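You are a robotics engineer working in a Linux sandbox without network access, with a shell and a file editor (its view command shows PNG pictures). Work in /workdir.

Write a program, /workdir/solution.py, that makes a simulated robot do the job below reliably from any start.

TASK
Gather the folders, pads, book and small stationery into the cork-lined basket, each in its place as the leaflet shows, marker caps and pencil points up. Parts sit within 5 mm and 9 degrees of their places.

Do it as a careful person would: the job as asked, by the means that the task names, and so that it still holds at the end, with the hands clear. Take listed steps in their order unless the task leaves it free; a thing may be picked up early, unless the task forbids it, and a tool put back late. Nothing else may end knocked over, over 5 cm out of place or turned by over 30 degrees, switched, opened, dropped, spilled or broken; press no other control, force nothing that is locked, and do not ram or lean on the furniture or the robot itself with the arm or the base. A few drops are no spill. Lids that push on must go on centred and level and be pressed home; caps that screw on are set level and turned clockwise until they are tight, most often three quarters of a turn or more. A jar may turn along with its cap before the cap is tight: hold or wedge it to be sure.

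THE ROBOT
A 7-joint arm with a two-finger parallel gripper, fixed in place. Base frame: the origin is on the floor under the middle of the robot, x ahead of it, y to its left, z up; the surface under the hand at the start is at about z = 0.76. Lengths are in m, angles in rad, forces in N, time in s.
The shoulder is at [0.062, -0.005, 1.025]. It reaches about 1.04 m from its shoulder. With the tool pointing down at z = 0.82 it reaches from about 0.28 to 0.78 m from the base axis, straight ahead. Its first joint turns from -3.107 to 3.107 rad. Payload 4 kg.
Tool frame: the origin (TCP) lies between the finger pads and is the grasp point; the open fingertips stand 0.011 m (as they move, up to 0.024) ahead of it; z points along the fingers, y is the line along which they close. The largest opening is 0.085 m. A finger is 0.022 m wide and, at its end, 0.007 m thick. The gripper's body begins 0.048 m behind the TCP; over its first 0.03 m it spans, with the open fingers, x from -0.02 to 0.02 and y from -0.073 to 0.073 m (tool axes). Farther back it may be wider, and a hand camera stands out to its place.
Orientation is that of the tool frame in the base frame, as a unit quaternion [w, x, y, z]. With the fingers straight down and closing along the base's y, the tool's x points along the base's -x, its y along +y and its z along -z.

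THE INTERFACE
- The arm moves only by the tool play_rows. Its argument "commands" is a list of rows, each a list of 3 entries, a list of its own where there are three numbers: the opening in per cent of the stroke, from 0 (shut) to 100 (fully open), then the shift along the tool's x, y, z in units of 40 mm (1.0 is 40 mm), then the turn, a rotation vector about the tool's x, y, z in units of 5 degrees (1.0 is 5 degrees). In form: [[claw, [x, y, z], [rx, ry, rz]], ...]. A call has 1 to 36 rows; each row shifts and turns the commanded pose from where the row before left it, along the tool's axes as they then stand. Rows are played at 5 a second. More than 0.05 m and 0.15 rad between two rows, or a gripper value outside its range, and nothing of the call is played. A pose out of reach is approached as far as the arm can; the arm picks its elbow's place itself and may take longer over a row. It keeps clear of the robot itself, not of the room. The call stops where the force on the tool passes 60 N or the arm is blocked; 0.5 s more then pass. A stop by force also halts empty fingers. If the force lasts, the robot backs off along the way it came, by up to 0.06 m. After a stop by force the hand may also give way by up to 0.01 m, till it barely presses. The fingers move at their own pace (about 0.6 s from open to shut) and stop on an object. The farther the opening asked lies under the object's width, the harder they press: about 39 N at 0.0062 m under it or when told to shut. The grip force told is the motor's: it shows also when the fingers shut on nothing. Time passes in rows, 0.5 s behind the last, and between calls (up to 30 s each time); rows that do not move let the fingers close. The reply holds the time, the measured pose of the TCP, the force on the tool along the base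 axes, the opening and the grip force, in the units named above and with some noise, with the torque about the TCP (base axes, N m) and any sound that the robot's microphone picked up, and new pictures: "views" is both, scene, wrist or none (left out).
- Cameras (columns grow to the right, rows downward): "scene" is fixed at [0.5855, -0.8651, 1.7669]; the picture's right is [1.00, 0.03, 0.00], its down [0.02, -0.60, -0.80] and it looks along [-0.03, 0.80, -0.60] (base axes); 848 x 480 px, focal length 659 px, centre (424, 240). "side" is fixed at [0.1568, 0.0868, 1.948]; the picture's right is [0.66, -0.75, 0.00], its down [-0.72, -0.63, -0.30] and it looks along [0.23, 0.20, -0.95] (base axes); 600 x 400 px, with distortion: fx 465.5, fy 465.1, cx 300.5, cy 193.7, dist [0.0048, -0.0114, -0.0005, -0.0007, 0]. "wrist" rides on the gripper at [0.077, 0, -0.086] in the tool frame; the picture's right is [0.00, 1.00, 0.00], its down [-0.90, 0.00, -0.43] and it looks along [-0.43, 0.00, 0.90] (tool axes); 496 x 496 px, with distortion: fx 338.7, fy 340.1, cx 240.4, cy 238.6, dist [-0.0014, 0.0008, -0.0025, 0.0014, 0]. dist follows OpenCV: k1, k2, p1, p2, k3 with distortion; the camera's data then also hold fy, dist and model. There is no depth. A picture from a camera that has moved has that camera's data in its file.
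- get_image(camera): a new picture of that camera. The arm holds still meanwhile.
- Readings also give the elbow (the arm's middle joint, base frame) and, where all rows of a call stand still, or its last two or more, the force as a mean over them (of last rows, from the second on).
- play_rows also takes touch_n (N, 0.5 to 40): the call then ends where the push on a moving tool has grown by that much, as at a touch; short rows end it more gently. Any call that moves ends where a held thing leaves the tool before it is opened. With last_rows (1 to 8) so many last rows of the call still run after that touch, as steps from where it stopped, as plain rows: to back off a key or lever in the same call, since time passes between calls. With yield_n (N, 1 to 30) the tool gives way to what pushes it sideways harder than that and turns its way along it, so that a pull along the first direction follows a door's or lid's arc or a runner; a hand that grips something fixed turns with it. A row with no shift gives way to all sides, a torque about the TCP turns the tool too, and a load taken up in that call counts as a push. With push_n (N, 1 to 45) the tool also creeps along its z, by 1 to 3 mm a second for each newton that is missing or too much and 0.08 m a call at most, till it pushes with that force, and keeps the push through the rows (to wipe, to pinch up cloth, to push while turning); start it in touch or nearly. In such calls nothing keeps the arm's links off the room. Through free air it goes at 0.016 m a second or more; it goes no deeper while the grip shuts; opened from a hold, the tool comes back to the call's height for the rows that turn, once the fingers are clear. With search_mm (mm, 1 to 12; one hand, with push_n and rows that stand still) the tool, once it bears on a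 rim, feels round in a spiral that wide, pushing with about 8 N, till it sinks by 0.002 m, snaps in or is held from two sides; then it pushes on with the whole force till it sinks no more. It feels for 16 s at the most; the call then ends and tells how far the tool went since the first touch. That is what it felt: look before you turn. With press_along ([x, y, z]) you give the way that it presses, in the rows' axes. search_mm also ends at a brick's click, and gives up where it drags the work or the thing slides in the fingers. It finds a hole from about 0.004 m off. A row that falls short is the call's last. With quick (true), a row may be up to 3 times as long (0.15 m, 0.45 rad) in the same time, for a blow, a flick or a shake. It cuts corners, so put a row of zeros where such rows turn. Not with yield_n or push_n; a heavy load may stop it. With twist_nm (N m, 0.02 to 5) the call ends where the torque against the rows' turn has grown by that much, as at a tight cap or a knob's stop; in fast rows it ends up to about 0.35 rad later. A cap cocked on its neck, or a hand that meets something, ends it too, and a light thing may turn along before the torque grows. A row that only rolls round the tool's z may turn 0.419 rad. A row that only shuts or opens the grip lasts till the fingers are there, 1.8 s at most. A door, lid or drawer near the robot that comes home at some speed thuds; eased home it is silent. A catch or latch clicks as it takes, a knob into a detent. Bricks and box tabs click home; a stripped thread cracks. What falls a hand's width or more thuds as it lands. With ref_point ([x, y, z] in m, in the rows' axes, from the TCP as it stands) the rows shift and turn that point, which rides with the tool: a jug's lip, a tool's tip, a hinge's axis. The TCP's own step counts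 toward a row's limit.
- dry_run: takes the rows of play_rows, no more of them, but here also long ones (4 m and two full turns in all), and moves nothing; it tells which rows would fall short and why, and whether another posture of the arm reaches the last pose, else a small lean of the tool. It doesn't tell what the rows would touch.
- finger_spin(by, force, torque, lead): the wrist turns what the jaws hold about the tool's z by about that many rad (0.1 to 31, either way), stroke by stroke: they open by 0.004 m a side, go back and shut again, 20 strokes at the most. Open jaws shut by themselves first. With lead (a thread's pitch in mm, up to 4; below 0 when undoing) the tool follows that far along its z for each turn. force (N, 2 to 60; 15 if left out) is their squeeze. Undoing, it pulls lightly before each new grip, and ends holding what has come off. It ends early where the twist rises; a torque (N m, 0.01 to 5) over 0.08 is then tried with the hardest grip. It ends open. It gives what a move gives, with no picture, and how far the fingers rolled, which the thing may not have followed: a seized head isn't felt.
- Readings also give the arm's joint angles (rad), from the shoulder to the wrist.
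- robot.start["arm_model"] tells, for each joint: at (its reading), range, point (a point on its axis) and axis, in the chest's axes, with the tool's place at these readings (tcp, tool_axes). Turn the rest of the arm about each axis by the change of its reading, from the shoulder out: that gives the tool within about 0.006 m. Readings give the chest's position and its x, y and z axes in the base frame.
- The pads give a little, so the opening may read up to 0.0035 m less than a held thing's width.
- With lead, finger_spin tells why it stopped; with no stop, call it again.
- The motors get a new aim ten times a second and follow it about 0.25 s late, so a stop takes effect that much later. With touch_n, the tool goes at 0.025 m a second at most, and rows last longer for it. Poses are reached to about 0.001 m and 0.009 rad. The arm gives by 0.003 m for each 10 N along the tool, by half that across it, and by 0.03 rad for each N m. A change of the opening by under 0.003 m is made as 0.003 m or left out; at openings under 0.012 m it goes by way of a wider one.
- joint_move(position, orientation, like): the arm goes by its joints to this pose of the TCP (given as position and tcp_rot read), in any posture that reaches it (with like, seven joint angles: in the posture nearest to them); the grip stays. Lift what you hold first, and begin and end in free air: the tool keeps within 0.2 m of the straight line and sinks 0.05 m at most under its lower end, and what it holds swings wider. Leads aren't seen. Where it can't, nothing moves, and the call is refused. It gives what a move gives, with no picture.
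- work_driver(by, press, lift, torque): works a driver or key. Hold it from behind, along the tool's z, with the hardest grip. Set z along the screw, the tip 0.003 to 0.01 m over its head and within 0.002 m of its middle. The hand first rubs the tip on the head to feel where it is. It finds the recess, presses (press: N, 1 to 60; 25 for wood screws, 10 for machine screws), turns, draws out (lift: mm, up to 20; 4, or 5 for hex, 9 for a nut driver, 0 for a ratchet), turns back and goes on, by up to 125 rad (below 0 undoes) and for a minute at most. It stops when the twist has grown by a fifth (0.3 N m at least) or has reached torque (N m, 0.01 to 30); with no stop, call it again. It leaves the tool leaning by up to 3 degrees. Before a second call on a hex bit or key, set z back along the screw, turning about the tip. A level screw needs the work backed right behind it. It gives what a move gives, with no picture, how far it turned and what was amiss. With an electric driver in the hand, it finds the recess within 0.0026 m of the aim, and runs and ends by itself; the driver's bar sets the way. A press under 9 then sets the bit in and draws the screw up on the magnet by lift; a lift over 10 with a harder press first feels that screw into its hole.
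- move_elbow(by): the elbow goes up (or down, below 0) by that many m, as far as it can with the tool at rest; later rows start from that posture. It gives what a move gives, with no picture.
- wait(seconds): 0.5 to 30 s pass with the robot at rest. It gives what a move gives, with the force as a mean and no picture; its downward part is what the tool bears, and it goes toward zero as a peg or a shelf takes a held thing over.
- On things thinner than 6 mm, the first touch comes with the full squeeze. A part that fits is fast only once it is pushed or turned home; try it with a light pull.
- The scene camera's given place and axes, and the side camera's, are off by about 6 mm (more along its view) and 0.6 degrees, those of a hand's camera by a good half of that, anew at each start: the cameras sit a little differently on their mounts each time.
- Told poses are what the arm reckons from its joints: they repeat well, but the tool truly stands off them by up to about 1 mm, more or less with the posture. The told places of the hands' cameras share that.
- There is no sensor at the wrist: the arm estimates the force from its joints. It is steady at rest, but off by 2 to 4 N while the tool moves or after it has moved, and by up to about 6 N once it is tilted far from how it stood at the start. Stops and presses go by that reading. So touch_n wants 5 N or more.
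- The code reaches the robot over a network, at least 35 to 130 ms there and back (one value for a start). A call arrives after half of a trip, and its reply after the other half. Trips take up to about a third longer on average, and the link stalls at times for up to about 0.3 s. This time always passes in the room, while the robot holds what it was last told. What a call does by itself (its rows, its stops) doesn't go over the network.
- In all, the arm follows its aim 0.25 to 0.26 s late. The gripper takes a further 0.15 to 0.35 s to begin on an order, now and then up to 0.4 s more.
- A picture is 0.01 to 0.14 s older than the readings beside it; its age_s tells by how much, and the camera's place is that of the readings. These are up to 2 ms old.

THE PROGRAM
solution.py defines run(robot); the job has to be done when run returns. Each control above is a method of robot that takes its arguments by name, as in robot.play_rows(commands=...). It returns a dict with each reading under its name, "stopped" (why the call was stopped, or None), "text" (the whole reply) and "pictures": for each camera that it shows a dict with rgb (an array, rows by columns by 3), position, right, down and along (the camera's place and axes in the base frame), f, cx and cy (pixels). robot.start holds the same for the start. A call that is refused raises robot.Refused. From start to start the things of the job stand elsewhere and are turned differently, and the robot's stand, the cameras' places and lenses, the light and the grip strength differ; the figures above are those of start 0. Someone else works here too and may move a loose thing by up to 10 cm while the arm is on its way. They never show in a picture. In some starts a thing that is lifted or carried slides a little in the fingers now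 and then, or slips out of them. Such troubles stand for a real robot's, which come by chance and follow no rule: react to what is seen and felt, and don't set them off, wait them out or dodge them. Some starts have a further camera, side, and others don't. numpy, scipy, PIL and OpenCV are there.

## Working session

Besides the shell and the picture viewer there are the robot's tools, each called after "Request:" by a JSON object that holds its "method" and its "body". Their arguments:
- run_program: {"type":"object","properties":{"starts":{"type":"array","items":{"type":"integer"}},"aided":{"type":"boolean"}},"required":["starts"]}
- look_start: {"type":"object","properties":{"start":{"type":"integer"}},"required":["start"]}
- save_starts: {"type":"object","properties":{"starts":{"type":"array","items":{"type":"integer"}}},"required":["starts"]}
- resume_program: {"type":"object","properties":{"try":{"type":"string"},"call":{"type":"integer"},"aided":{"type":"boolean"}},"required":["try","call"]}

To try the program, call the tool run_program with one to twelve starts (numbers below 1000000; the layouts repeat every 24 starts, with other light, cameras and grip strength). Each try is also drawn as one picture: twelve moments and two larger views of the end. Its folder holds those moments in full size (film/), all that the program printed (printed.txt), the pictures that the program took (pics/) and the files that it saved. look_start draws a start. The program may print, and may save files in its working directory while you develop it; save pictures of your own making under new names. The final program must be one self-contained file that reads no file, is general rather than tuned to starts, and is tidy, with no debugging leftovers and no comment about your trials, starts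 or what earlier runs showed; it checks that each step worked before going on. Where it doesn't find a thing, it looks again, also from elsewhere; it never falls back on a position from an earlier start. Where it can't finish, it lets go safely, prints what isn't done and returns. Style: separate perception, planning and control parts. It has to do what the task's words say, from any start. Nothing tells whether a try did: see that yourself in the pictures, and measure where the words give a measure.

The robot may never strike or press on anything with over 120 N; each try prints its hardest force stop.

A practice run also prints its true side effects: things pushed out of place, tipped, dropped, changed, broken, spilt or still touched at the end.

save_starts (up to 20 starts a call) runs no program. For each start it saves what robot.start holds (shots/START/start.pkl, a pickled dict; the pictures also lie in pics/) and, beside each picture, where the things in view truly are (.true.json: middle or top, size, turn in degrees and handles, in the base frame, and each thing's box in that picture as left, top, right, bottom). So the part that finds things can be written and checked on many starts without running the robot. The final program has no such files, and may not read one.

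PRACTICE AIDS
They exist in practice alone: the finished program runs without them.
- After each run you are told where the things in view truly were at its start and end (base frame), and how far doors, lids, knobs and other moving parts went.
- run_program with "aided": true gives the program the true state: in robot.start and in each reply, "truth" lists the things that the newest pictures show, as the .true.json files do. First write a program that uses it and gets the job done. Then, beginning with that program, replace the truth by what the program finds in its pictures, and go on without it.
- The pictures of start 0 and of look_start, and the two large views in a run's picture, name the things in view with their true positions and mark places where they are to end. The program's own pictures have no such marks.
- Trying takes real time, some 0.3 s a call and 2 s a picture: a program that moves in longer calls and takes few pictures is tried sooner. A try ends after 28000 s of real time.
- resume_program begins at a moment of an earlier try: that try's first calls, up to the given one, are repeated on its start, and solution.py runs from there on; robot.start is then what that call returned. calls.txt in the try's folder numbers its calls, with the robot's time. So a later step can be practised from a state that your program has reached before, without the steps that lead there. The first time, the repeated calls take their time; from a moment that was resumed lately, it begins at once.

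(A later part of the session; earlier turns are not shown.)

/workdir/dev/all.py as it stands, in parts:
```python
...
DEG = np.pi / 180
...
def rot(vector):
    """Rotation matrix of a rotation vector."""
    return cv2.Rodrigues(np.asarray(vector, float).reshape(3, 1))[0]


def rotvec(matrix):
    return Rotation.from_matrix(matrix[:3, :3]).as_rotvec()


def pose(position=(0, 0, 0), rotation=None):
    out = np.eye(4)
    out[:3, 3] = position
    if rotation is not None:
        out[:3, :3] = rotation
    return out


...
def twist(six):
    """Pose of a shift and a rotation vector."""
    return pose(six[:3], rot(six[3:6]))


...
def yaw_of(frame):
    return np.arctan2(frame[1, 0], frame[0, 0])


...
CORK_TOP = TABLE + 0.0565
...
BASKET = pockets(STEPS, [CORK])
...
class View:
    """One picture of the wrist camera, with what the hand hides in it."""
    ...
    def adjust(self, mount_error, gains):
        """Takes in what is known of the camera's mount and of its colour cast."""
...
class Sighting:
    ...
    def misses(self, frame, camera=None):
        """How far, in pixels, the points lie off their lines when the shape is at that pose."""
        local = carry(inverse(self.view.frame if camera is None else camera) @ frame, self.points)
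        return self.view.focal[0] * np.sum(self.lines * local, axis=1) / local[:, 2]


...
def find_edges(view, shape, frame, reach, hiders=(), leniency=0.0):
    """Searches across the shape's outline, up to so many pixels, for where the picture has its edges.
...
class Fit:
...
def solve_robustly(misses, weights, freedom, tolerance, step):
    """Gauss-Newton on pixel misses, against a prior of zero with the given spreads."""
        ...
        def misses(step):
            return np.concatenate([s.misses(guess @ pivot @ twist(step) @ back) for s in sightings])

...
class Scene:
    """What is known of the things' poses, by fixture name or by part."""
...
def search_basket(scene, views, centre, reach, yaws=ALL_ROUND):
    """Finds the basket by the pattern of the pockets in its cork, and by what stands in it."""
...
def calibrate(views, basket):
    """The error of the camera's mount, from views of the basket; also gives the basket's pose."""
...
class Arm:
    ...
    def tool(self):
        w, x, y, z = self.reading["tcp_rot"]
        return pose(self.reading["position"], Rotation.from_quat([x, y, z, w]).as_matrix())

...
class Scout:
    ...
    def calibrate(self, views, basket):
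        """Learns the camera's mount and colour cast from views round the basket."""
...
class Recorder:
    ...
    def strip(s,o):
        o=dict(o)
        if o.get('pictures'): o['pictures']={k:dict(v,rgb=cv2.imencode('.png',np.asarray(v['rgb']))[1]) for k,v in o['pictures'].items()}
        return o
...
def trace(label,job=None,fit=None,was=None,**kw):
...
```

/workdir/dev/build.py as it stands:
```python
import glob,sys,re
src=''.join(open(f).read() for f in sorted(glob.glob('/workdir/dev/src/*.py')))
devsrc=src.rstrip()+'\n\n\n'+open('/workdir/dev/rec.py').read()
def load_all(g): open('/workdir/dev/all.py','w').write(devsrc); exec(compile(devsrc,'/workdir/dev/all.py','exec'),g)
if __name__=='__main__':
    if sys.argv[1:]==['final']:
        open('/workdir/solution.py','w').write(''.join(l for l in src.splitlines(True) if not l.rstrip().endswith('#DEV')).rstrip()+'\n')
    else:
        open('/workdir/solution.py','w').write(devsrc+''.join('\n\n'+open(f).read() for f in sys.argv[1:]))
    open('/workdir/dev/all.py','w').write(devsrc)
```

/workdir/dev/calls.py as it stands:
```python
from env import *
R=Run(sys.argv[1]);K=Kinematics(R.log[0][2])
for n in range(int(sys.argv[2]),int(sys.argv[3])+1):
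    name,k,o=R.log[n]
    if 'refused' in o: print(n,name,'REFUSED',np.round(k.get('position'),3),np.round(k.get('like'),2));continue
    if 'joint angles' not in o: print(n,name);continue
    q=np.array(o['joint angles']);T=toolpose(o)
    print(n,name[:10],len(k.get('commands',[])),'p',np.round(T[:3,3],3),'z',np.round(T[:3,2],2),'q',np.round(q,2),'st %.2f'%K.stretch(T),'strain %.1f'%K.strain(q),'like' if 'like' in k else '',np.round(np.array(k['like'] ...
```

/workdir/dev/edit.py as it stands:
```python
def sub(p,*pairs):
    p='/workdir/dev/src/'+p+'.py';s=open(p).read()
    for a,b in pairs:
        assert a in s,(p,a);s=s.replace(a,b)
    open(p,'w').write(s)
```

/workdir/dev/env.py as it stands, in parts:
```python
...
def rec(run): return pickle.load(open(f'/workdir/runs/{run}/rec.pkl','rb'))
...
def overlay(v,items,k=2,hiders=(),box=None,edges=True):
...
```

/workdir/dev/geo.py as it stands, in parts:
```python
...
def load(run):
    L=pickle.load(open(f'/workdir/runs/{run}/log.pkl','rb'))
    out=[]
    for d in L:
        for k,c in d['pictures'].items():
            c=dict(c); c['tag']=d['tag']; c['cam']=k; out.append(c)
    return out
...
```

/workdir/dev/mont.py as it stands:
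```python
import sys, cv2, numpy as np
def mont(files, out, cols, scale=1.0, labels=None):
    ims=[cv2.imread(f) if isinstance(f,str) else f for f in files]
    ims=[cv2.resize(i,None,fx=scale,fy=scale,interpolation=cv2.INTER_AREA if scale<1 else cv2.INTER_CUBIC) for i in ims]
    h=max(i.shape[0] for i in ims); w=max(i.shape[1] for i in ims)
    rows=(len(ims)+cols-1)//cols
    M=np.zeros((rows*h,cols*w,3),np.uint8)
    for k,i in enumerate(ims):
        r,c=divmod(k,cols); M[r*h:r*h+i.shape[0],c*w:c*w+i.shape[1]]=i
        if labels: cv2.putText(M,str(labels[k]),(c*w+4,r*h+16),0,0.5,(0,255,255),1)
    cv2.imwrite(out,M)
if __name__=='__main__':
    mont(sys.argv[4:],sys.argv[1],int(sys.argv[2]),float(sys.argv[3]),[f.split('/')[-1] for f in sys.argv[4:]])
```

```bash
cd /workdir; cat dev/src/d3_scene.py
```

```text
# ======================================================================================
# Perception: where the things are
# ======================================================================================

ON_TABLE = (0.01, 0.01, 1e-4, 1e-4, 1e-4, 0.15)
ASKEW = (0.01, 0.01, 0.003, 0.05, 0.05, 0.15)
ALL_ROUND = np.arange(0, 360, 2) * DEG
MOST_LEAN = 6.5 * MM  # at a part's top; its middle is then some 3.5 mm from its place


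class Scene:
    """What is known of the things' poses, by fixture name or by part."""

    def __init__(self):
        self.at = {}
        self.placed = set()
        self.ground = None  # the stretch of table on which the things were found

    def seat(self, part):
        return self.at["basket"] @ part.seat

    def put_in(self, part):
        self.at[part] = self.seat(part)
        self.placed.add(part)

    def lean(self, part, frame):
        """How far the top of a part at this pose is from over its pocket; along a slot does not count."""
        seat = self.seat(part)
        offset = carry(inverse(seat) @ frame, Z * part.size[2])
        return seat[:3, :3] @ (offset * [part.kind != "flat", 1, 0])

    def leans(self, part, frame, strictness=1.0):
        return part.kind in ("flat", "pen") and np.linalg.norm(self.lean(part, frame)) > MOST_LEAN * strictness

    def move(self, thing, frame):
        """Notes a thing's new pose; what stands in it goes along."""
        for part in self.members(thing):
            self.at[part] = frame @ inverse(self.at[thing]) @ self.at[part]
        self.at[thing] = frame

    def members(self, fixture):
        return [part for part in STEPS if (part in self.placed if fixture == "basket" else self.holder(part) == fixture)]

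    def holder(self, part):
        """The rack or the pen rest, if the part is in its place there."""
        if part in self.at and part.holder in self.at:
            home = self.at[part.holder] @ part.home
            if np.linalg.norm(carry(self.at[part], part.middle) - carry(home, part.middle)) < 0.03:
                return part.holder
        return None

    def boxes(self, without=()):
        found = []
        for thing, frame in self.at.items():
            if thing not in without:
                found += [box.at(frame) for box in (FIXTURES[thing] if isinstance(thing, str) else thing.bodies)]
        return found

    def doubles(self, part):
        """The boxes of the other parts that look just like this one."""
        alike = [other for other in PENCILS if part in PENCILS and other is not part and other in self.at]
        return [other.bodies[0].grown(3 * MM).at(self.at[other]) for other in alike]

    def hiders(self, without=()):
        """The boxes that may hide a thing from the camera."""
        return [box for box in self.boxes(without) if box.name != "rail"]


def points_inside(piece):
    corners = piece.corners[np.linspace(0, len(piece.corners) - 1, 12).astype(int)]
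    middle = piece.corners.mean(0)
    return np.vstack([middle + share * (corners - middle) for share in (0.3, 0.7)])


def points_round(low, high, height, count=6):
    """Points on a level rectangle."""
    xs, ys = np.linspace(low[0], high[0], count), np.linspace(low[1], high[1], count)
    return np.array([(x, y, height) for x in xs for y in ys if x in xs[[0, -1]] or y in ys[[0, -1]]])


def colour_marks(part, frame):
    """Marks for a part's colours, and against the same colours before and behind it."""
    marks = []
    for piece in part.shape.pieces:
        inside = points_inside(piece)
        if part in RACKED:  # only their tops can be seen
            inside[:, 2] = np.maximum(inside[:, 2], part.size[2] - (0.03 if piece.colour != "white" else 0))
        inside = carry(frame, inside)
        beside = np.vstack([inside[::2] + Y * 0.016, inside[1::2] - Y * 0.016])
        marks += [(piece.colour, 1, inside), (piece.colour, -0.7, beside)]
    return marks


def best_of(fits):
    return max(fits, key=Fit.merit, default=Fit(np.eye(4), 0, 0))


def best_fit(shape, guesses, views, freedom, hiders=lambda guess: (), reaches=(8, 4, 2), **options):
    return best_of(fit_shape(shape, guess, views, freedom, hiders(guess), reaches, **options) for guess in guesses)


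def search_basket(scene, views, centre, reach, yaws=ALL_ROUND):
    """Finds the basket by the pattern of the pockets in its cork, and by what stands in it."""
    patterns = [Pattern([], [], BASKET.borders)]
    for kinds in (("flat",), ("pack", "small"), ("pen",)):
        empty = [part for part in STEPS if part.kind in kinds and part not in scene.placed]
        patterns += [pockets(empty)] if empty else []
    marks = []
    for pattern in patterns:
        edges = pattern.outline(None, 0.02)
        marks += [(RELIEF, side, edges.points - side * 4 * MM * edges.normals) for side in (1, -1)]
    for part in scene.placed:
        marks += [(colour, weight / 4, points) for colour, weight, points in colour_marks(part, part.seat)]
    guesses = [frame for _, frame in scan(views, marks, np.r_[centre[:2], CORK_TOP], reach, yaws, keep=6)]

    def contents(guess):
        return [body.at(guess @ part.seat).grown(2 * MM) for part in scene.placed for body in part.bodies]

    return best_fit(BASKET, guesses, views, (0.01, 0.01, 0.0005 if scene.placed else 0.005, 0.002, 0.002, 0.05), contents)


def calibrate(views, basket):
    """The error of the camera's mount, from views of the basket; also gives the basket's pose."""
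    step = np.zeros(12)
    for reach in (10, 5, 2, 2):
        for view in views:
            view.adjust(twist(step[:6]), (1, 1, 1))
        sightings = [find_edges(view, BASKET, basket @ twist(step[6:]), reach) for view in views]

        def misses(trial):
            frame, mount = basket @ twist(trial[6:]), twist(trial[:6])
            return np.concatenate([s.misses(frame, s.view.told @ mount) for s in sightings])

        weights = np.concatenate([s.weights for s in sightings])
        freedom = [0.03] * 3 + [0.06] * 3 + [0.05, 0.05, 0.02, 0.003, 0.003, 0.1]
        step = solve_robustly(misses, weights, freedom, max(0.7, reach / 4), step)
    support = np.sum(np.abs(misses(step)) < 1) / max(1, sum(s.expected for s in sightings))
    return twist(step[:6]), Fit(basket @ twist(step[6:]), support, len(weights))


def colour_gains(views, basket):
    """Factors for red, green and blue that give the cork its usual colour."""
    edges = Pattern(BASKET.rectangles).outline(None, 0.01)
    cork = carry(basket, edges.points - 4 * MM * edges.normals)
    samples = []
    for view in views:
        pixels = view.project(cork)
        samples.append(view.sample(view.raw, pixels[None])[0][view.shows(pixels)])
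    return CORK_RGB / np.median(np.vstack(samples), axis=0)


def search_holder(fixture, parts, views, centre, reach, yaws):
    """Finds the rack or the pen rest by the parts that are still in it."""
    marks = [mark for part in parts for mark in colour_marks(part, part.home)]
    guesses = [frame for _, frame in scan(views, marks, np.r_[centre[:2], TABLE], reach, yaws, keep=4)]

    def members(guess):
        bodies = [body.grown(-0.4 * MM).at(guess @ part.home) for part in parts for body in part.bodies]
        return bodies + [FIXTURES["rack"][0].at(guess)] if fixture == "rack" else []

    return best_fit(Assembly((part.shape, part.home) for part in parts), guesses, views, ON_TABLE, members)


def search_leaflet(views, centre, reach, yaws):
    def border(inset):
        sheet = points_round((-0.21 + inset, inset), (0.21 - inset, 0.3 - inset), 0, 9)
        return carry(LEAFLET_LEAN, sheet[:, [0, 2, 1]])

    marks = [("paper", 1, border(6 * MM)), ("paper", -1, border(-10 * MM))]
    guesses = [frame for _, frame in scan(views, marks, np.r_[centre[:2], TABLE], reach, yaws, step=6 * MM)]
    return best_fit(LEAFLET, guesses, views, (0.02, 0.02, 0.003, 0.02, 1e-4, 0.1), reaches=(14, 8, 4, 3))


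def search_part(scene, part, views, centre, reach, rest=np.eye(4), level=TABLE):
    """Finds a part that rests in the given way on a level surface."""
    piece = max(part.shape.pieces, key=lambda p: np.ptp(p.corners, axis=0).prod())
    corners = carry(rest, piece.corners)
    low, high, top = corners.min(0) - 7 * MM, corners.max(0) + 7 * MM, corners[:, 2].max()
    marks = [(p.colour, 1, carry(rest, points_inside(p))) for p in (part.shape.pieces if part.kind == "pen" else [piece])]
    marks.append((piece.colour, -1, points_round(low, high, top * 0.8)))
    if piece.colour == "orange":  # much like the table, but brighter
        lid, ring = points_round(low / 4, high / 4, top, 3), points_round(low, high, top)
        marks += [(key, sign, points) for key in ("bright orange", RELIEF) for sign, points in ((1, lid), (-1, ring))]
    if rest[2, 2] < 0.9:
        yaws = np.arange(0, 360, 4) * DEG
    else:
        yaws = np.arange(0, 360 / max(part.turns, 2), 10) * DEG if part.turns else [0.0]
    others, bodies = Boxes(scene.boxes(without=[part, "pen rest"])), Boxes(part.bodies)
    places = [frame @ rest for _, frame in scan(views, marks, np.r_[centre[:2], level], reach, yaws, keep=8)]
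    guesses = [frame for frame in places if bodies.gap_to(others, frame) > -4 * MM][:4]
    if part in STAPLERS and rest[2, 2] > 0.9:
        guesses += [frame @ turn(Z * np.pi) for frame in guesses]
    fits = [best_fit(part.shape, guesses, views, freedom, lambda guess: scene.hiders([part]), pivot=inverse(rest))
            for freedom in ([ON_TABLE, ASKEW] if part in PENS else [ON_TABLE])]
    return fits[-1] if fits[-1].support > fits[0].support + 0.1 else fits[0]


def search_dropped(scene, part, views, centre):
    """Finds a part that may have been moved or may have fallen, standing or lying."""
    lying = [pose(Z * part.size[1] / 2) @ turn(X * side * np.pi / 2) @ pose(-part.middle) for side in (1, -1)]
    rests = {"flat": [], "pen": lying[:1]}.get(part.kind, [np.eye(4)] + lying[:2 if part.turns == 1 else 1])
    levels = [TABLE]
    for fixture, level in (("basket", CORK_TOP), ("pen rest", TABLE + 0.018), ("rack", TABLE + 0.035)):
        if fixture in scene.at and Boxes(FIXTURES[fixture]).distances(carry(inverse(scene.at[fixture]), [centre])).min() < 0.06:
            levels.append(level)
    fits = [search_part(scene, part, views, centre, 0.2, rest, level) for rest in rests for level in levels]
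    return best_of(fits)


def track_basket(scene, views):
    """The basket's pose, if the views show it about where it was."""
    hiders = [box.grown(1.5 * MM) for box in scene.hiders(without=["basket"])]
    return fit_shape(BASKET, scene.at["basket"], views, (0.003, 0.003, 1e-5, 1e-5, 1e-5, 0.01), hiders, (6, 3, 2))


def track_part(scene, part, views, spin=0.0):
    """A part's pose, if the views show it about where it was, but for a given turn."""
    frame, pivot = scene.at[part] @ turn(Z * spin), np.eye(4)
    if scene.holder(part) == "rack":
        freedom = (0.0005, 0.001, 0.0003, 2 * DEG, 1e-4, 0.03)
    elif frame[2, 2] < 0.9:
        freedom, pivot = ON_TABLE, pose(part.middle, frame[:3, :3].T)
    else:
        freedom = (0.005, 0.005, 0.0003, 1e-4, 1e-4, 0.1 if part.turns else 1e-4)
    return fit_shape(part.shape, frame, views, freedom, scene.hiders([part]), (14, 7, 3, 2), pivot, 0.3)


def track_seated(scene, part, views):
    """The pose of a part in its pocket, where a slender one may lean."""
    pivot, leans = pose(Z * part.depth / 2), [0 * Z]
    freedom = (0.0015, 0.0015, 0.0005, 0.01, 0.01, 0.03 if part.turns else 1e-4)
    if part.kind == "flat":
        leans += [X * lean * DEG for lean in (-4, -2, 2, 4)]
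        freedom = (0.0015, 0.0007, 0.0003, 0.03, 0.002, 0.01)
    elif part.kind == "pen":
        leans += [rot(Z * heading * DEG) @ X * 4 * DEG for heading in range(0, 360, 45)]
        freedom = (0.001, 0.001, 0.0003, 0.03, 0.03, 1e-4)
    guesses = [scene.seat(part) @ pivot @ turn(lean) @ inverse(pivot) for lean in leans]
    hiders = scene.hiders([part])
    fits = [fit_shape(part.shape, guess, views, freedom, hiders, (10, 5, 2), pivot, 0.3) for guess in guesses]
    return best_of(fit for fit in fits if np.linalg.norm(scene.lean(part, fit.frame)) < 0.02)


def shows_seated(part, fit):
    """An empty pocket lends the outline of a small part more support than that of a slender one."""
    return fit.holds(0.6 if part.kind == "small" else 0.42)


def slide_of(part, view, frame):
    """How far a gripped folder or pad that stands square is from this pose, along its width."""
    width, thickness, height = part.size / MM
    shape = part.shape if len(part.shape.pieces) == 1 else Shape(block("paper", width, thickness - 0.3, (0, height)))
    freedom, top = (0.002, 0.0005, 0.0005, 0.003, 0.002, 0.003), pose(Z * part.size[2])
    fits = [fit_shape(shape, frame @ pose(X * shift), [view], freedom, (), (5, 2.5, 1.5), top, 0.3)
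            for shift in np.arange(-20, 21, 2) * MM]
    return (inverse(frame) @ max(fits, key=lambda fit: fit.support).frame @ top)[0, 3]


def facing(views, point, count=2):
    """The views that have a point nearest to their middle."""
    return sorted(views, key=lambda view: np.linalg.norm(view.project(point) - view.centre))[:count]
```

```bash
cd /workdir; cat dev/src/c2_things.py; sed -n 1,45p dev/src/c1_shapes.py
```

```text
# ======================================================================================
# The things of the job
# ======================================================================================

TABLE = 0.76
CORK_TOP = TABLE + 0.0565
CORK = np.array([0, 0, 332.1, 241.6]) * MM


@dataclass(eq=False)
class Part:
    """A thing that goes into the basket.

    Its frame has the origin under its foot, x along its width, y away from its front and z up, as it stands
    in the basket. The basket's frame lies in the middle of the cork's top: x to the right, y to the back.
    """

    name: str
    size: np.ndarray
    shape: Shape
    mouth: np.ndarray  # middle, then width and breadth, or diameter
    depth: float
    kind: str
    home: np.ndarray = None  # where it stands in the rack or lies on the pen rest
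    turns: int = 1  # in how many turns about z it looks the same
    bodies: list = field(default_factory=list)

    def __post_init__(self):
        self.size, self.mouth, self.depth = np.array(self.size) * MM, np.array(self.mouth) * MM, self.depth * MM
        self.bodies = self.bodies or [Box(pose(Z * self.size[2] / 2), self.size)]
        for body in self.bodies:
            body.name = self.name

    @property
    def seat(self):
        return pose((*self.mouth[:2], -self.depth))

    @property
    def middle(self):
        return Z * self.size[2] / 2

    @property
    def holder(self):
        return {"flat": "rack", "pack": "rack", "pen": "pen rest"}.get(self.kind)


def in_rack(x, y, lean=0.0):
    return pose(np.array([x, y, 5]) * MM, rot(X * -lean * DEG))


def on_rest(place, length, height):
    """Pens lie side by side along the rest's y, pointing along its x."""
    return pose(np.array([-length / 2, place, height]) * MM, rot(Y * 90 * DEG))


def folder(name, colour, v, y):
    shape = Shape(block(colour, 305, 6, (0, 225)))
    return Part(name, (305, 6, 225), shape, (0, v, 311.5, 9), 48.5, "flat", in_rack(0, y, 2))


def pad(name, colour, size, mouth, home, depth=48.5):
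    width, thickness, height = size
    top = block("white", width, thickness, (height - 0.2, height))
    cover = block(colour, width, (-thickness / 2 - 0.1, -thickness / 2), (0, height - 0.1))
    return Part(name, size, Shape(top, cover), mouth, depth, "flat", in_rack(*home))


def marker(colour, u, place):
    shape = Shape(rod(colour, (0, 12), (2.5, 15), (12, 16.2)), rod("white", (12, 16.2), (96.3, 16.2)),
                  rod(colour, (96.3, 16.4), (130, 16.4), (134, 15), (136, 12)))
    return Part(f"{colour} marker", (16, 16, 136), shape, (u, -45.8, 18.9), 38.5, "pen", on_rest(place, 136, 23), 0)


def pencil(name, u, place):
    shape = Shape(rod("eraser", (0, 5), (1, 6), (5, 6)), rod("glossy green", (18.3, 7), (156.5, 7)),
                  rod("wood", (156.5, 6.6), (170, 1.6)))
    return Part(name, (7.4, 7.4, 175), shape, (u, -7.8, 10.9), 43.5, "pen", on_rest(place, 175, 19), 0)


def stapler(colour, length, u, width):
    end = length / 2
    profile = [(-end, 11, 0), (-end, 11, 4), (end - 3, 11, 0), (end - 3, 11, 4), (1 - end, 8.2, 19.5),
               (-0.69 * end, 10.9, 22.5), (0.22 * end, 7.5, 28.5), (0.81 * end, 6.1, 29.8), (end - 0.5, 6.9, 24),
               (end - 7.3, 11, 23.5), (end, 6.2, 14.6)]
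    shape = Shape(Piece(colour, [(x, side * y, z) for x, y, z in profile for side in (-1, 1)]))
    return Part(f"{colour} stapler", (length, 22, 29), shape, (u, -50.6, width, 26.3), 9.5, "small")


def charger(colour, u):
    shape = Shape(block(colour, 37.8, 23.6, (0, 42.5), bevel=1.7))
    bodies = [Box.spanning((-0.019, 0.019), (-0.012, 0.012), (0, 0.042)),
              Box.spanning((-0.012, 0.012), (-0.002, 0.002), (0.042, 0.061))]
    return Part(f"{colour} charger", (38, 24, 42), shape, (u, -94.7, 42.1, 28.1), 14.5, "small", turns=2, bodies=bodies)


def battery_pack():
    shape = Shape(block("card", 75, (7.5, 8.3), (0, 110), bevel=0.3))
    bodies = [Box.spanning((-0.0375, 0.0375), (0.0075, 0.0085), (0, 0.11)),
              Box.spanning((-0.031, 0.031), (-0.0085, 0.0075), (0, 0.055))]
    return Part("battery pack", (75, 17, 110), shape, (12.1, -6.8, 79.8, 20.7), 28.5, "pack", in_rack(-90, -130),
                bodies=bodies)


def glue_stick():
    shape = Shape(rod("black", (0, 20.6), (11.4, 20.6)), rod("orange", (11.4, 21.3), (84.5, 21.3), (85.5, 19.3)))
    return Part("glue stick", (21, 21, 85.5), shape, (135.1, -91.8, 23.8), 28.5, "small", turns=0)


STEPS = [  # in the leaflet's order
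    folder("manila folder", "manila", 103.2, -4),
    folder("payroll folder", "teal", 78.2, 38),
    pad("blue steno pad", "sky", (146, 8, 214), (80, 52.2, 151.6, 11.5), (-80, -87.5)),
    pad("yellow steno pad", "yellow", (146, 8, 214), (-80, 52.2, 151.6, 11.5), (80, -46)),
    pad("black notebook", "black", (142, 8, 195), (80, 25.2, 147.7, 11.6), (-80, -46)),
    pad("red notebook", "red", (142, 8, 195), (-80, 25.2, 147.7, 11.6), (79.3, -88.3)),
    battery_pack(),
    pad("book", "purple", (110, 16, 175), (-97.9, -6.8, 115.7, 19.7), (59.5, -129.7), 43.5),
    pencil("left pencil", 98.1, 40),
    pencil("right pencil", 138.1, -40),
    marker("red", 68.1, 0),
    marker("green", 105.1, -80),
    marker("blue", 142.1, 80),
    stapler("yellow", 66, -7.8, 71.2),
    stapler("red", 92, -107.7, 97.3),
    charger("teal", -79.8),
    charger("grey", -134.8),
    glue_stick(),
    Part("pink cube", (45, 45, 41.6), Shape(block("pink", 45, 45, (0, 41.6))), (66.1, -88.7, 49, 49), 14.5, "small", turns=4),
    Part("staple box", (60, 20, 38), Shape(block("blue", 60, 20, (0, 38))), (-11.8, -94.6, 64.2, 24), 14.5, "small",
         turns=2),
]


def pockets(parts, borders=()):
    return Pattern(*([part.mouth for part in parts if len(part.mouth) == n] for n in (4, 3)), borders)


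BASKET = pockets(STEPS, [CORK])
RACKED = [part for part in STEPS if part.kind in ("flat", "pack")]
STAPLERS = [part for part in STEPS if part.kind == "small" and part.turns == 1]
PENS = [part for part in STEPS if part.kind == "pen"]
PENCILS = [part for part in PENS if part.name.endswith("pencil")]
LEAFLET_LEAN = turn(X * -30 * DEG)
LEAFLET = Assembly([(Shape(block("paper", 420, (0, 1), (0, 300))), LEAFLET_LEAN)])


def solid(name, x, y, z):
    return Box.spanning(*np.array([x, y, z]) * MM, name)


FIXTURES = {
    "basket": [solid("cork", (-178, 178), (-133, 133), (-56, 0))]
    + [solid("rim", (-181, 181), (side * 123, side * 136), (-56, 4)) for side in (-1, 1)]
    + [solid("rim", (side * 168, side * 181), (-136, 136), (-56, 4)) for side in (-1, 1)],
    "rack": [solid("rack", (-168, 168), (-157, 67), (0, 35))],
    "pen rest": [solid("pen rest", (-46, 46), (-102, 102), (0, 6))]
    + [solid("rail", (side * 36, side * 45), (-102, 102), (0, 24)) for side in (-1, 1)],
    "leaflet": [solid("leaflet", (-215, 215), (-5, 10), (0, 305)).at(LEAFLET_LEAN),
                solid("leaflet", (-215, 215), (150, 260), (0, 250))],
}


# ======================================================================================
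# Shapes and colours
# ======================================================================================


@dataclass
class Colour:
    hue: tuple
    saturation: tuple
    value: tuple

    def likeness(self, hsv):
        def band(x, limits, softness):
            return np.clip(1 + np.minimum(x - limits[0], limits[1] - x) / softness, 0, 1)

        middle = np.mean(self.hue)
        hue = (hsv[..., 0] - middle + 180) % 360 - 180 + middle
        return band(hue, self.hue, 6) * band(hsv[..., 1], self.saturation, 0.1) * band(hsv[..., 2], self.value, 0.1)


COLOURS = {
    "red": Colour((-12, 8), (0.52, 1), (0.2, 2)),
    "orange": Colour((22, 31), (0.7, 1), (0.5, 2)),
    "bright orange": Colour((22, 31), (0.68, 1), (0.8, 2)),
    "manila": Colour((38, 47), (0.45, 0.75), (0.25, 2)),
    "yellow": Colour((46, 58), (0.64, 1), (0.2, 2)),
    "green": Colour((115, 150), (0.35, 1), (0.2, 2)),
    "glossy green": Colour((52, 150), (0.3, 1), (0.14, 2)),  # mirrors the cork when seen lengthwise
    "teal": Colour((158, 186), (0.42, 1), (0.15, 2)),
    "sky": Colour((198, 213), (0.5, 1), (0.18, 2)),
    "blue": Colour((213, 232), (0.47, 0.85), (0.26, 2)),
    "purple": Colour((275, 315), (0.35, 1), (0.1, 0.8)),
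    "pink": Colour((320, 355), (0.24, 0.48), (0.4, 2)),
    "eraser": Colour((-2, 12), (0.36, 0.56), (0.5, 2)),
    "wood": Colour((33, 44), (0.3, 0.5), (0.6, 2)),
    "white": Colour((0, 360), (0, 0.22), (0.55, 2)),
    "paper": Colour((0, 360), (0, 0.16), (0.42, 2)),
    "card": Colour((50, 170), (0, 0.36), (0.3, 2)),
    "grey": Colour((0, 360), (0, 0.15), (0.3, 0.8)),
    "black": Colour((0, 360), (0, 1), (0, 0.17)),
}
CORK_RGB = np.array([172.0, 132.0, 83.0])
RELIEF = "relief"  # in place of a colour: brighter than what lies beside it
```

```bash
cd /workdir/dev; ls ../runs/017_start78; cat > t41.py <<'E'
from env import *
log=pickle.load(open('/workdir/runs/017_start78/rec.pkl','rb'))
def view(n):
    p=dict(log[n][2]['pictures']['wrist']);p['rgb']=cv2.imdecode(p['rgb'],1)
    w=next(o for _,_,o in log[n::-1] if 'grip_width' in o)['grip_width'];return View(p,w)
sh=[i for i,(n,k,o) in enumerate(log) if n=='get_image' and 'wrist' in o['pictures']];print(sh)
vs=[view(i) for i in sh[:5]]
centre=rot(Z*20*DEG)@X*.55+Z*CORK_TOP
f=search_basket(Scene(),vs[:1],centre,.25);print(f.support,f.count,f.frame[:3,3],np.degrees(yaw_of(f.frame)))
m,g=calibrate(vs,f.frame);print(g.support,g.frame[:3,3],m[:3,3],rotvec(m))
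for v in vs:
    v.adjust(m,(1,1,1));s=find_edges(v,BASKET,g.frame,2);e=np.abs(s.misses(g.frame));print(s.expected,len(e),(e<1).sum(),np.median(e).round(2),v.raw.mean((0,1)).round(),(v.raw.max(2)>=254).mean().round(2))
ims=[overlay(v,[(BASKET,g.frame)],1) for v in vs]
raw=[np.uint8(v.raw[:,:,::-1]) for v in vs]
cv2.imwrite('a.png',np.vstack([np.hstack(raw[:3]),np.hstack(raw[3:5]+[ims[1]])]))
E
python3 t41.py
```

```text
calls.txt
film
film.png
pics
printed.txt
rec.pkl
snap.pkl
solution.py
trace.txt
[4, 6, 8, 10, 13, 16, 19, 21, 23, 25, 28, 31, 33, 35, 37, 39, 42, 45, 49]
0.9794125088876083 867 [0.4753 0.2918 0.8129] -45.53286662416573
0.6306679209783631 [0.4801 0.2882 0.8116] [ 0.0041 -0.0018  0.0029] [ 0.0068  0.0012 -0.0161]
884 863 859 0.14 [88. 70. 54.] 0.0
1108 901 887 0.17 [90. 72. 56.] 0.0
1199 1199 1199 0.11 [85. 70. 54.] 0.0
1086 323 257 0.35 [89. 71. 54.] 0.0
1033 313 151 1.05 [91. 72. 54.] 0.0
```

View /workdir/dev/a.png

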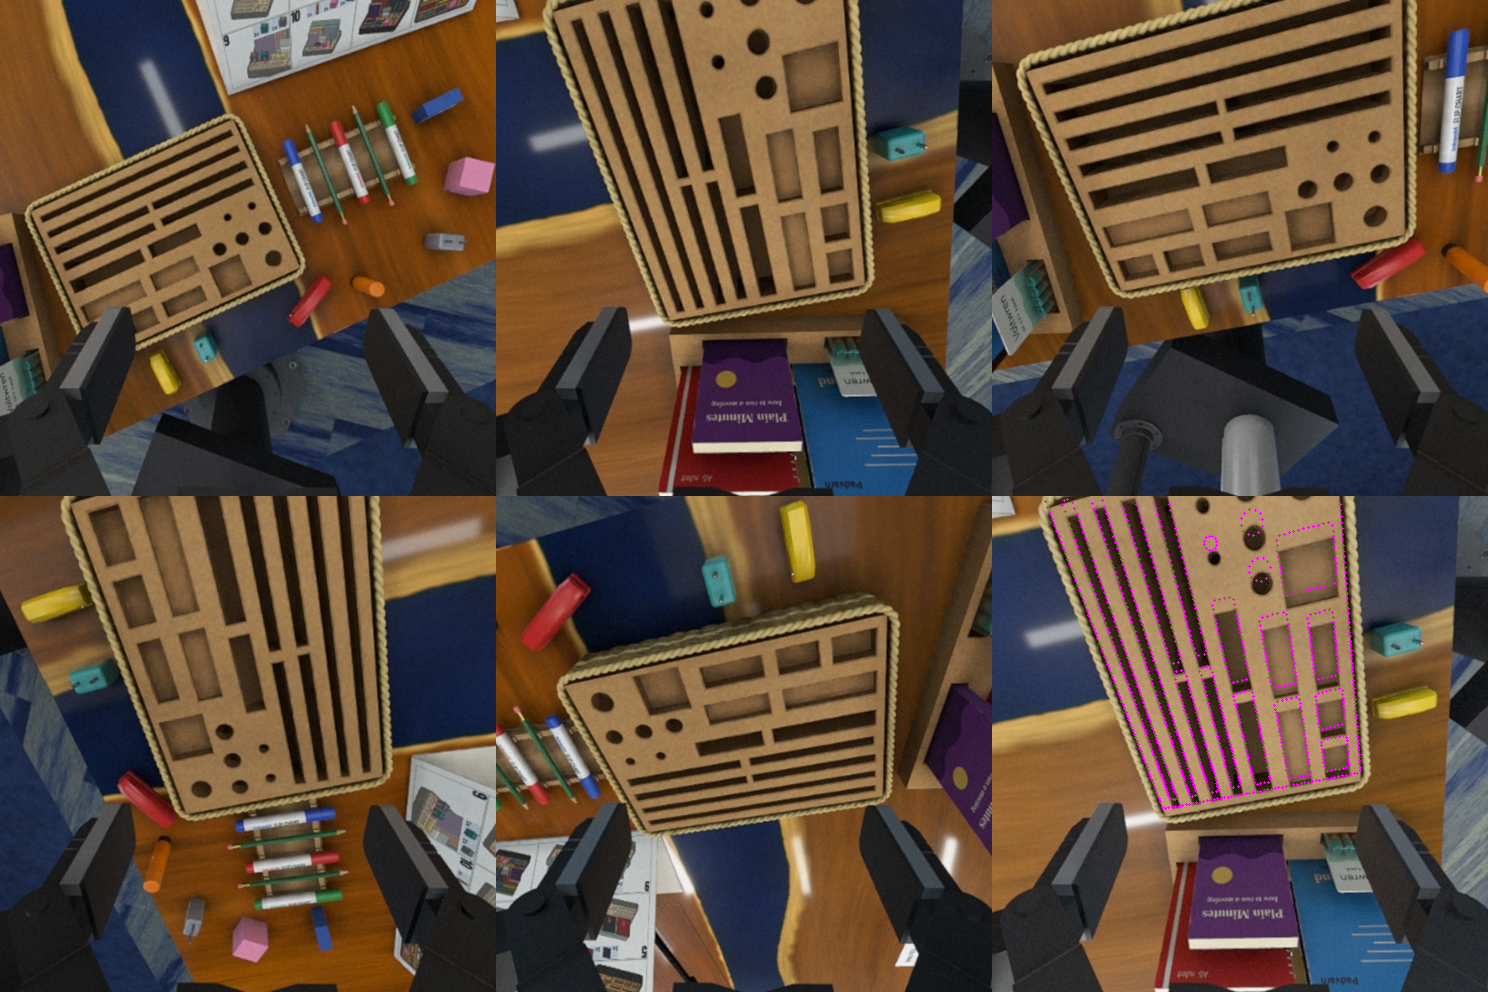

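```bash
cd /workdir/dev; python3 - <<'E'
from edit import sub
sub('d3_scene',('''def calibrate(views, basket):
    """The error of the camera's mount, from views of the basket; also gives the basket's pose."""
    step = np.zeros(12)
    for reach in (10, 5, 2, 2):
        for view in views:
            view.adjust(twist(step[:6]), (1, 1, 1))
        sightings = [find_edges(view, BASKET, basket @ twist(step[6:]), reach) for view in views]
''','''def calibrate(scene, views, basket):
    """The error of the camera's mount, from views of the basket; also gives the basket's pose."""
    step, yaws = np.zeros(12), yaw_of(basket) + np.arange(-6, 7) * DEG
    apparent = [search_basket(scene, [view], basket[:3, 3], 0.05, yaws).frame for view in views]
    for reach, tolerance in ((3, 10), (5, 1.25), (2, 0.7), (2, 0.7)):
        sightings = [find_edges(view, BASKET, frame, reach) for view, frame in zip(views, apparent)]
'''),('''        step = solve_robustly(misses, weights, freedom, max(0.7, reach / 4), step)
    support''','''        step = solve_robustly(misses, weights, freedom, tolerance, step)
        apparent = [basket @ twist(step[6:])] * len(views)
        for view in views:
            view.adjust(twist(step[:6]), (1, 1, 1))
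    support'''))
sub('g_scout',('calibrate(views, basket)\n        trace','calibrate(self.scene, views, basket)\n        trace'))
E
cat > t41.py <<'E'
from env import *
import re
for d in sorted(glob.glob('/workdir/runs/017_*')+glob.glob('/workdir/runs/015_*')+glob.glob('/workdir/runs/012_*')):
    if not os.path.exists(d+'/rec.pkl'): continue
    log=pickle.load(open(d+'/rec.pkl','rb'))
    line=next(l for l in open(d+'/trace.txt') if 'calibrate' in l);last=int(line.split()[0])
    def view(n):
        p=dict(log[n][2]['pictures']['wrist']);p['rgb']=cv2.imdecode(p['rgb'],1)
        w=next(o for _,_,o in log[n::-1] if 'grip_width' in o)['grip_width'];return View(p,w)
    sh=[i for i,(n,k,o) in enumerate(log[:last+1]) if n=='get_image' and 'wrist' in o['pictures']]
    vs=[view(i) for i in sh[-5:]]
    B=vs[2].tool[:3,3];f=search_basket(Scene(),vs[:1],B,.1)
    t=time.time();m,g=calibrate(Scene(),vs,f.frame)
    print(d[-11:],len(sh),'%.2f'%f.support,'new %.2f'%g.support,(np.r_[m[:3,3],rotvec(m)]*1000).round(1),'z%.4f'%g.frame[2,3],'| old',line.split('sup')[1].strip(),'%.1fs'%(time.time()-t),flush=True)
E
python3 t41.py
```

```text
012_start24 5 0.97 new 0.99 [ 1.9  2.4 -5.5 -6.6 -8.5 -1.6] z0.8159 | old 0.99 n 5116 mount 1.9 2.4 -5.5 -6.6 -8.5 -1.6 2.7s
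012_start25 5 0.97 new 0.99 [-2.5  1.2  1.8 -0.6  4.7  1.3] z0.8169 | old 0.99 n 5123 mount -2.5 1.2 1.8 -0.6 4.7 1.3 2.8s
012_start26 5 0.96 new 0.99 [ 2.1 -1.4 -0.5 -7.4 -3.7 -6.5] z0.8159 | old 0.99 n 5221 mount 2.1 -1.4 -0.5 -7.4 -3.7 -6.5 2.7s
012_start27 5 0.98 new 0.99 [ -0.7  -0.7  -7.9   1.7   8.4 -10.3] z0.8176 | old 0.99 n 5230 mount -0.7 -0.7 -7.9 1.7 8.4 -10.3 2.7s
012_start28 5 0.97 new 0.99 [-1.2  3.9 -2.1  8.6  5.4 -3.7] z0.8169 | old 0.99 n 5064 mount -1.2 3.9 -2.1 8.6 5.4 -3.7 2.7s
012_start29 6 0.97 new 0.99 [-2.5 -2.3 -6.9  0.6 -2.8 -3.7] z0.8161 | old 0.99 n 5252 mount -2.5 -2.3 -6.9 0.6 -2.8 -3.7 2.7s
012_start30 5 0.98 new 0.99 [-0.4  2.5 -2.6  5.6  0.7 -1.2] z0.8164 | old 0.99 n 5209 mount -0.4 2.5 -2.6 5.5 0.7 -1.2 2.7s
012_start31 5 0.98 new 1.00 [-0.3  1.4  2.5  1.8  5.1 -0.4] z0.8184 | old 1.00 n 5231 mount -0.3 1.4 2.5 1.8 5.1 -0.4 2.7s
012_start32 5 0.96 new 0.99 [ 1.8  2.8 -2.5 -4.1  4.6 -6.6] z0.8155 | old 0.99 n 5164 mount 1.8 2.8 -2.5 -4.2 4.6 -6.6 2.8sTraceback (most recent call last):
  File "/workdir/dev/t41.py", line 6, in <module>
    line=next(l for l in open(d+'/trace.txt') if 'calibrate' in l);last=int(line.split()[0])
StopIteration
```

```bash
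cd /workdir; awk '$1>=108 && $1<=175' runs/017_start53/trace.txt | cut -c1-200; cd dev; python3 calls.py 017_start53 114 128
```

```text
 109 seated sup 0.85 n 35 part payroll folder lean 0.0 0.9 -0.0
 109 seated sup 0.59 n 16 part blue steno pad lean -0.0 -0.2 0.0
 109 seated sup 0.69 n 122 part yellow steno pad lean 0.0 1.0 -0.0
 109 ==== black notebook t=249 wall 260 cpu 17
 109 plan cost 4.2 final True short 18.0 lean 0.0
 112 track sup 0.66 n 98 d 0.1 0.4 -0.1 r -0.1 0.0 0.1
 114 near sup 0.63 n 112 d -0.1 0.5 -0.2 r 0.0 -0.0 0.0
 117 grip width 8.1 want 8.0
 121 STOP call joint_move why the held thing left the tool; the commanded pose is now the measured o force -1.1 -3.8 1.0
 121 TROUBLE why it slipped from the fingers
 122 ==== black notebook t=274 wall 287 cpu 20
 124 TROUBLE why the arm fell short of its path
 125 ==== black notebook t=277 wall 290 cpu 20
 132 black notebook sup 0.00 n 0 d -221.2 -462.6 -760.7 r -0.1 -0.1 81.2
 135 black notebook sup 0.00 n 0 d -221.2 -462.6 -760.7 r -0.1 -0.1 81.2
 137 black notebook sup 0.00 n 0 d -221.2 -462.6 -760.7 r -0.1 -0.1 81.2
 137 TROUBLE why it was not found
 138 ==== red notebook t=295 wall 308 cpu 20
 138 plan cost 4.2 final True short 18.0 lean 0.0
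 142 track sup 0.61 n 98 d 0.1 0.4 -0.1 r -0.3 0.0 -0.0
 144 near sup 0.57 n 112 d 0.8 0.3 -0.2 r 0.1 0.0 0.1
 147 grip width 8.1 want 8.0
 151 basket sup 0.59 n 260 d 0.2 0.4 -0.0 r 0.0 -0.0 0.0
 153 basket sup 0.70 n 367 d -0.4 0.2 -0.0 r 0.0 -0.0 0.0
 155 insert aside 0.0 0.0 0.0 sunk 29.5 of 30.2 stopped False
 158 seated sup 0.67 n 23 part blue steno pad lean 0.0 1.3 -0.0
 158 seated sup 0.79 n 80 part yellow steno pad lean 0.0 1.0 -0.0
 158 seated sup 0.73 n 98 part red notebook lean 0.0 0.6 -0.0
 158 ==== battery pack t=342 wall 352 cpu 23
 158 TROUBLE why there is no way to take it
 159 ==== battery pack t=342 wall 354 cpu 24
 164 rack sup 0.36 n 132 d -0.3 0.3 0.0 r -0.0 -0.0 0.2
 164 battery pack sup 0.63 n 58 d -0.0 0.5 0.0 r 0.3 0.0 0.0
 164 TROUBLE why there is no way to take it
 165 ==== battery pack t=352 wall 364 cpu 25
 169 rack sup 0.42 n 159 d 1.3 0.1 -0.0 r 0.0 0.0 0.0
 169 battery pack sup 0.62 n 58 d -0.0 0.1 0.1 r 0.0 -0.0 -0.0
 169 TROUBLE why there is no way to take it
 170 ==== battery pack t=357 wall 371 cpu 26
 174 rack sup 0.47 n 123 d 2.1 -0.2 -0.0 r 0.0 0.0 0.0
 174 battery pack sup 0.62 n 58 d -0.0 0.1 0.0 r 0.1 -0.0 0.0
 174 TROUBLE why there is no way to take it
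 175 ==== battery pack t=362 wall 378 cpu 28
114 get_image
115 play_rows 4 p [0.429 0.212 0.995] z [ 0.  0. -1.] q [ 0.51  0.32 -0.01  1.64  0.    1.18 -0.54] st 0.51 strain 0.0   
116 play_rows 13 p [0.429 0.212 0.96 ] z [-0.01 -0.   -1.  ] q [ 0.5   0.36 -0.02  1.7   0.    1.09 -0.54] st 0.50 strain 0.0   
117 play_rows 2 p [0.429 0.212 0.96 ] z [-0.01 -0.   -1.  ] q [ 0.5   0.36 -0.02  1.7   0.    1.09 -0.54] st 0.50 strain 0.0   
118 play_rows 10 p [0.429 0.212 1.006] z [-0.01 -0.   -1.  ] q [ 0.5   0.32 -0.02  1.6   0.    1.22 -0.54] st 0.52 strain 0.0   
119 play_rows 11 p [0.429 0.213 1.2  ] z [-0.01 -0.   -1.  ] q [ 0.51  0.3  -0.01  1.    0.    1.85 -0.54] st 0.65 strain 1.4   
120 joint_move 0 p [0.503 0.021 1.201] z [ 0. -0. -1.] q [ 0.05  0.34  0.02  0.94 -0.    1.86 -0.83] st 0.66 strain 1.5 like  
121 joint_move 0 p [ 0.491 -0.151  1.201] z [-0.  0. -1.] q [-0.33  0.38  0.02  0.88 -0.01  1.88 -1.07] st 0.67 strain 1.8 like  the held thing left the tool; the comman
122 get_image
123 play_rows 2 p [ 0.493 -0.146  1.201] z [ 0.    0.01 -1.  ] q [-0.32  0.38  0.02  0.88 -0.02  1.88 -1.07] st 0.67 strain 1.8   
124 play_rows 11 p [ 0.492 -0.146  1.243] z [ 0.    0.01 -1.  ] q [-0.32  0.44  0.03  0.65 -0.02  2.06 -1.07] st 0.70 strain inf   
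125 get_image
126 joint_move 0 p [ 0.526 -0.122  1.177] z [ 0.22 -0.04 -0.98] q [-0.29  0.25 -0.03  1.18 -0.01  1.5  -0.52] st 0.62 strain 0.0 like  
127 joint_move 0 p [ 0.519 -0.085  1.108] z [ 0.43 -0.07 -0.9 ] q [-0.25  0.06 -0.06  1.7  -0.01  0.94  0.04] st 0.49 strain 0.1 like  
128 play_rows 2 p [ 0.519 -0.085  1.107] z [ 0.43 -0.07 -0.9 ] q [-0.25  0.06 -0.06  1.7  -0.01  0.94  0.04] st 0.49 strain 0.1   
```

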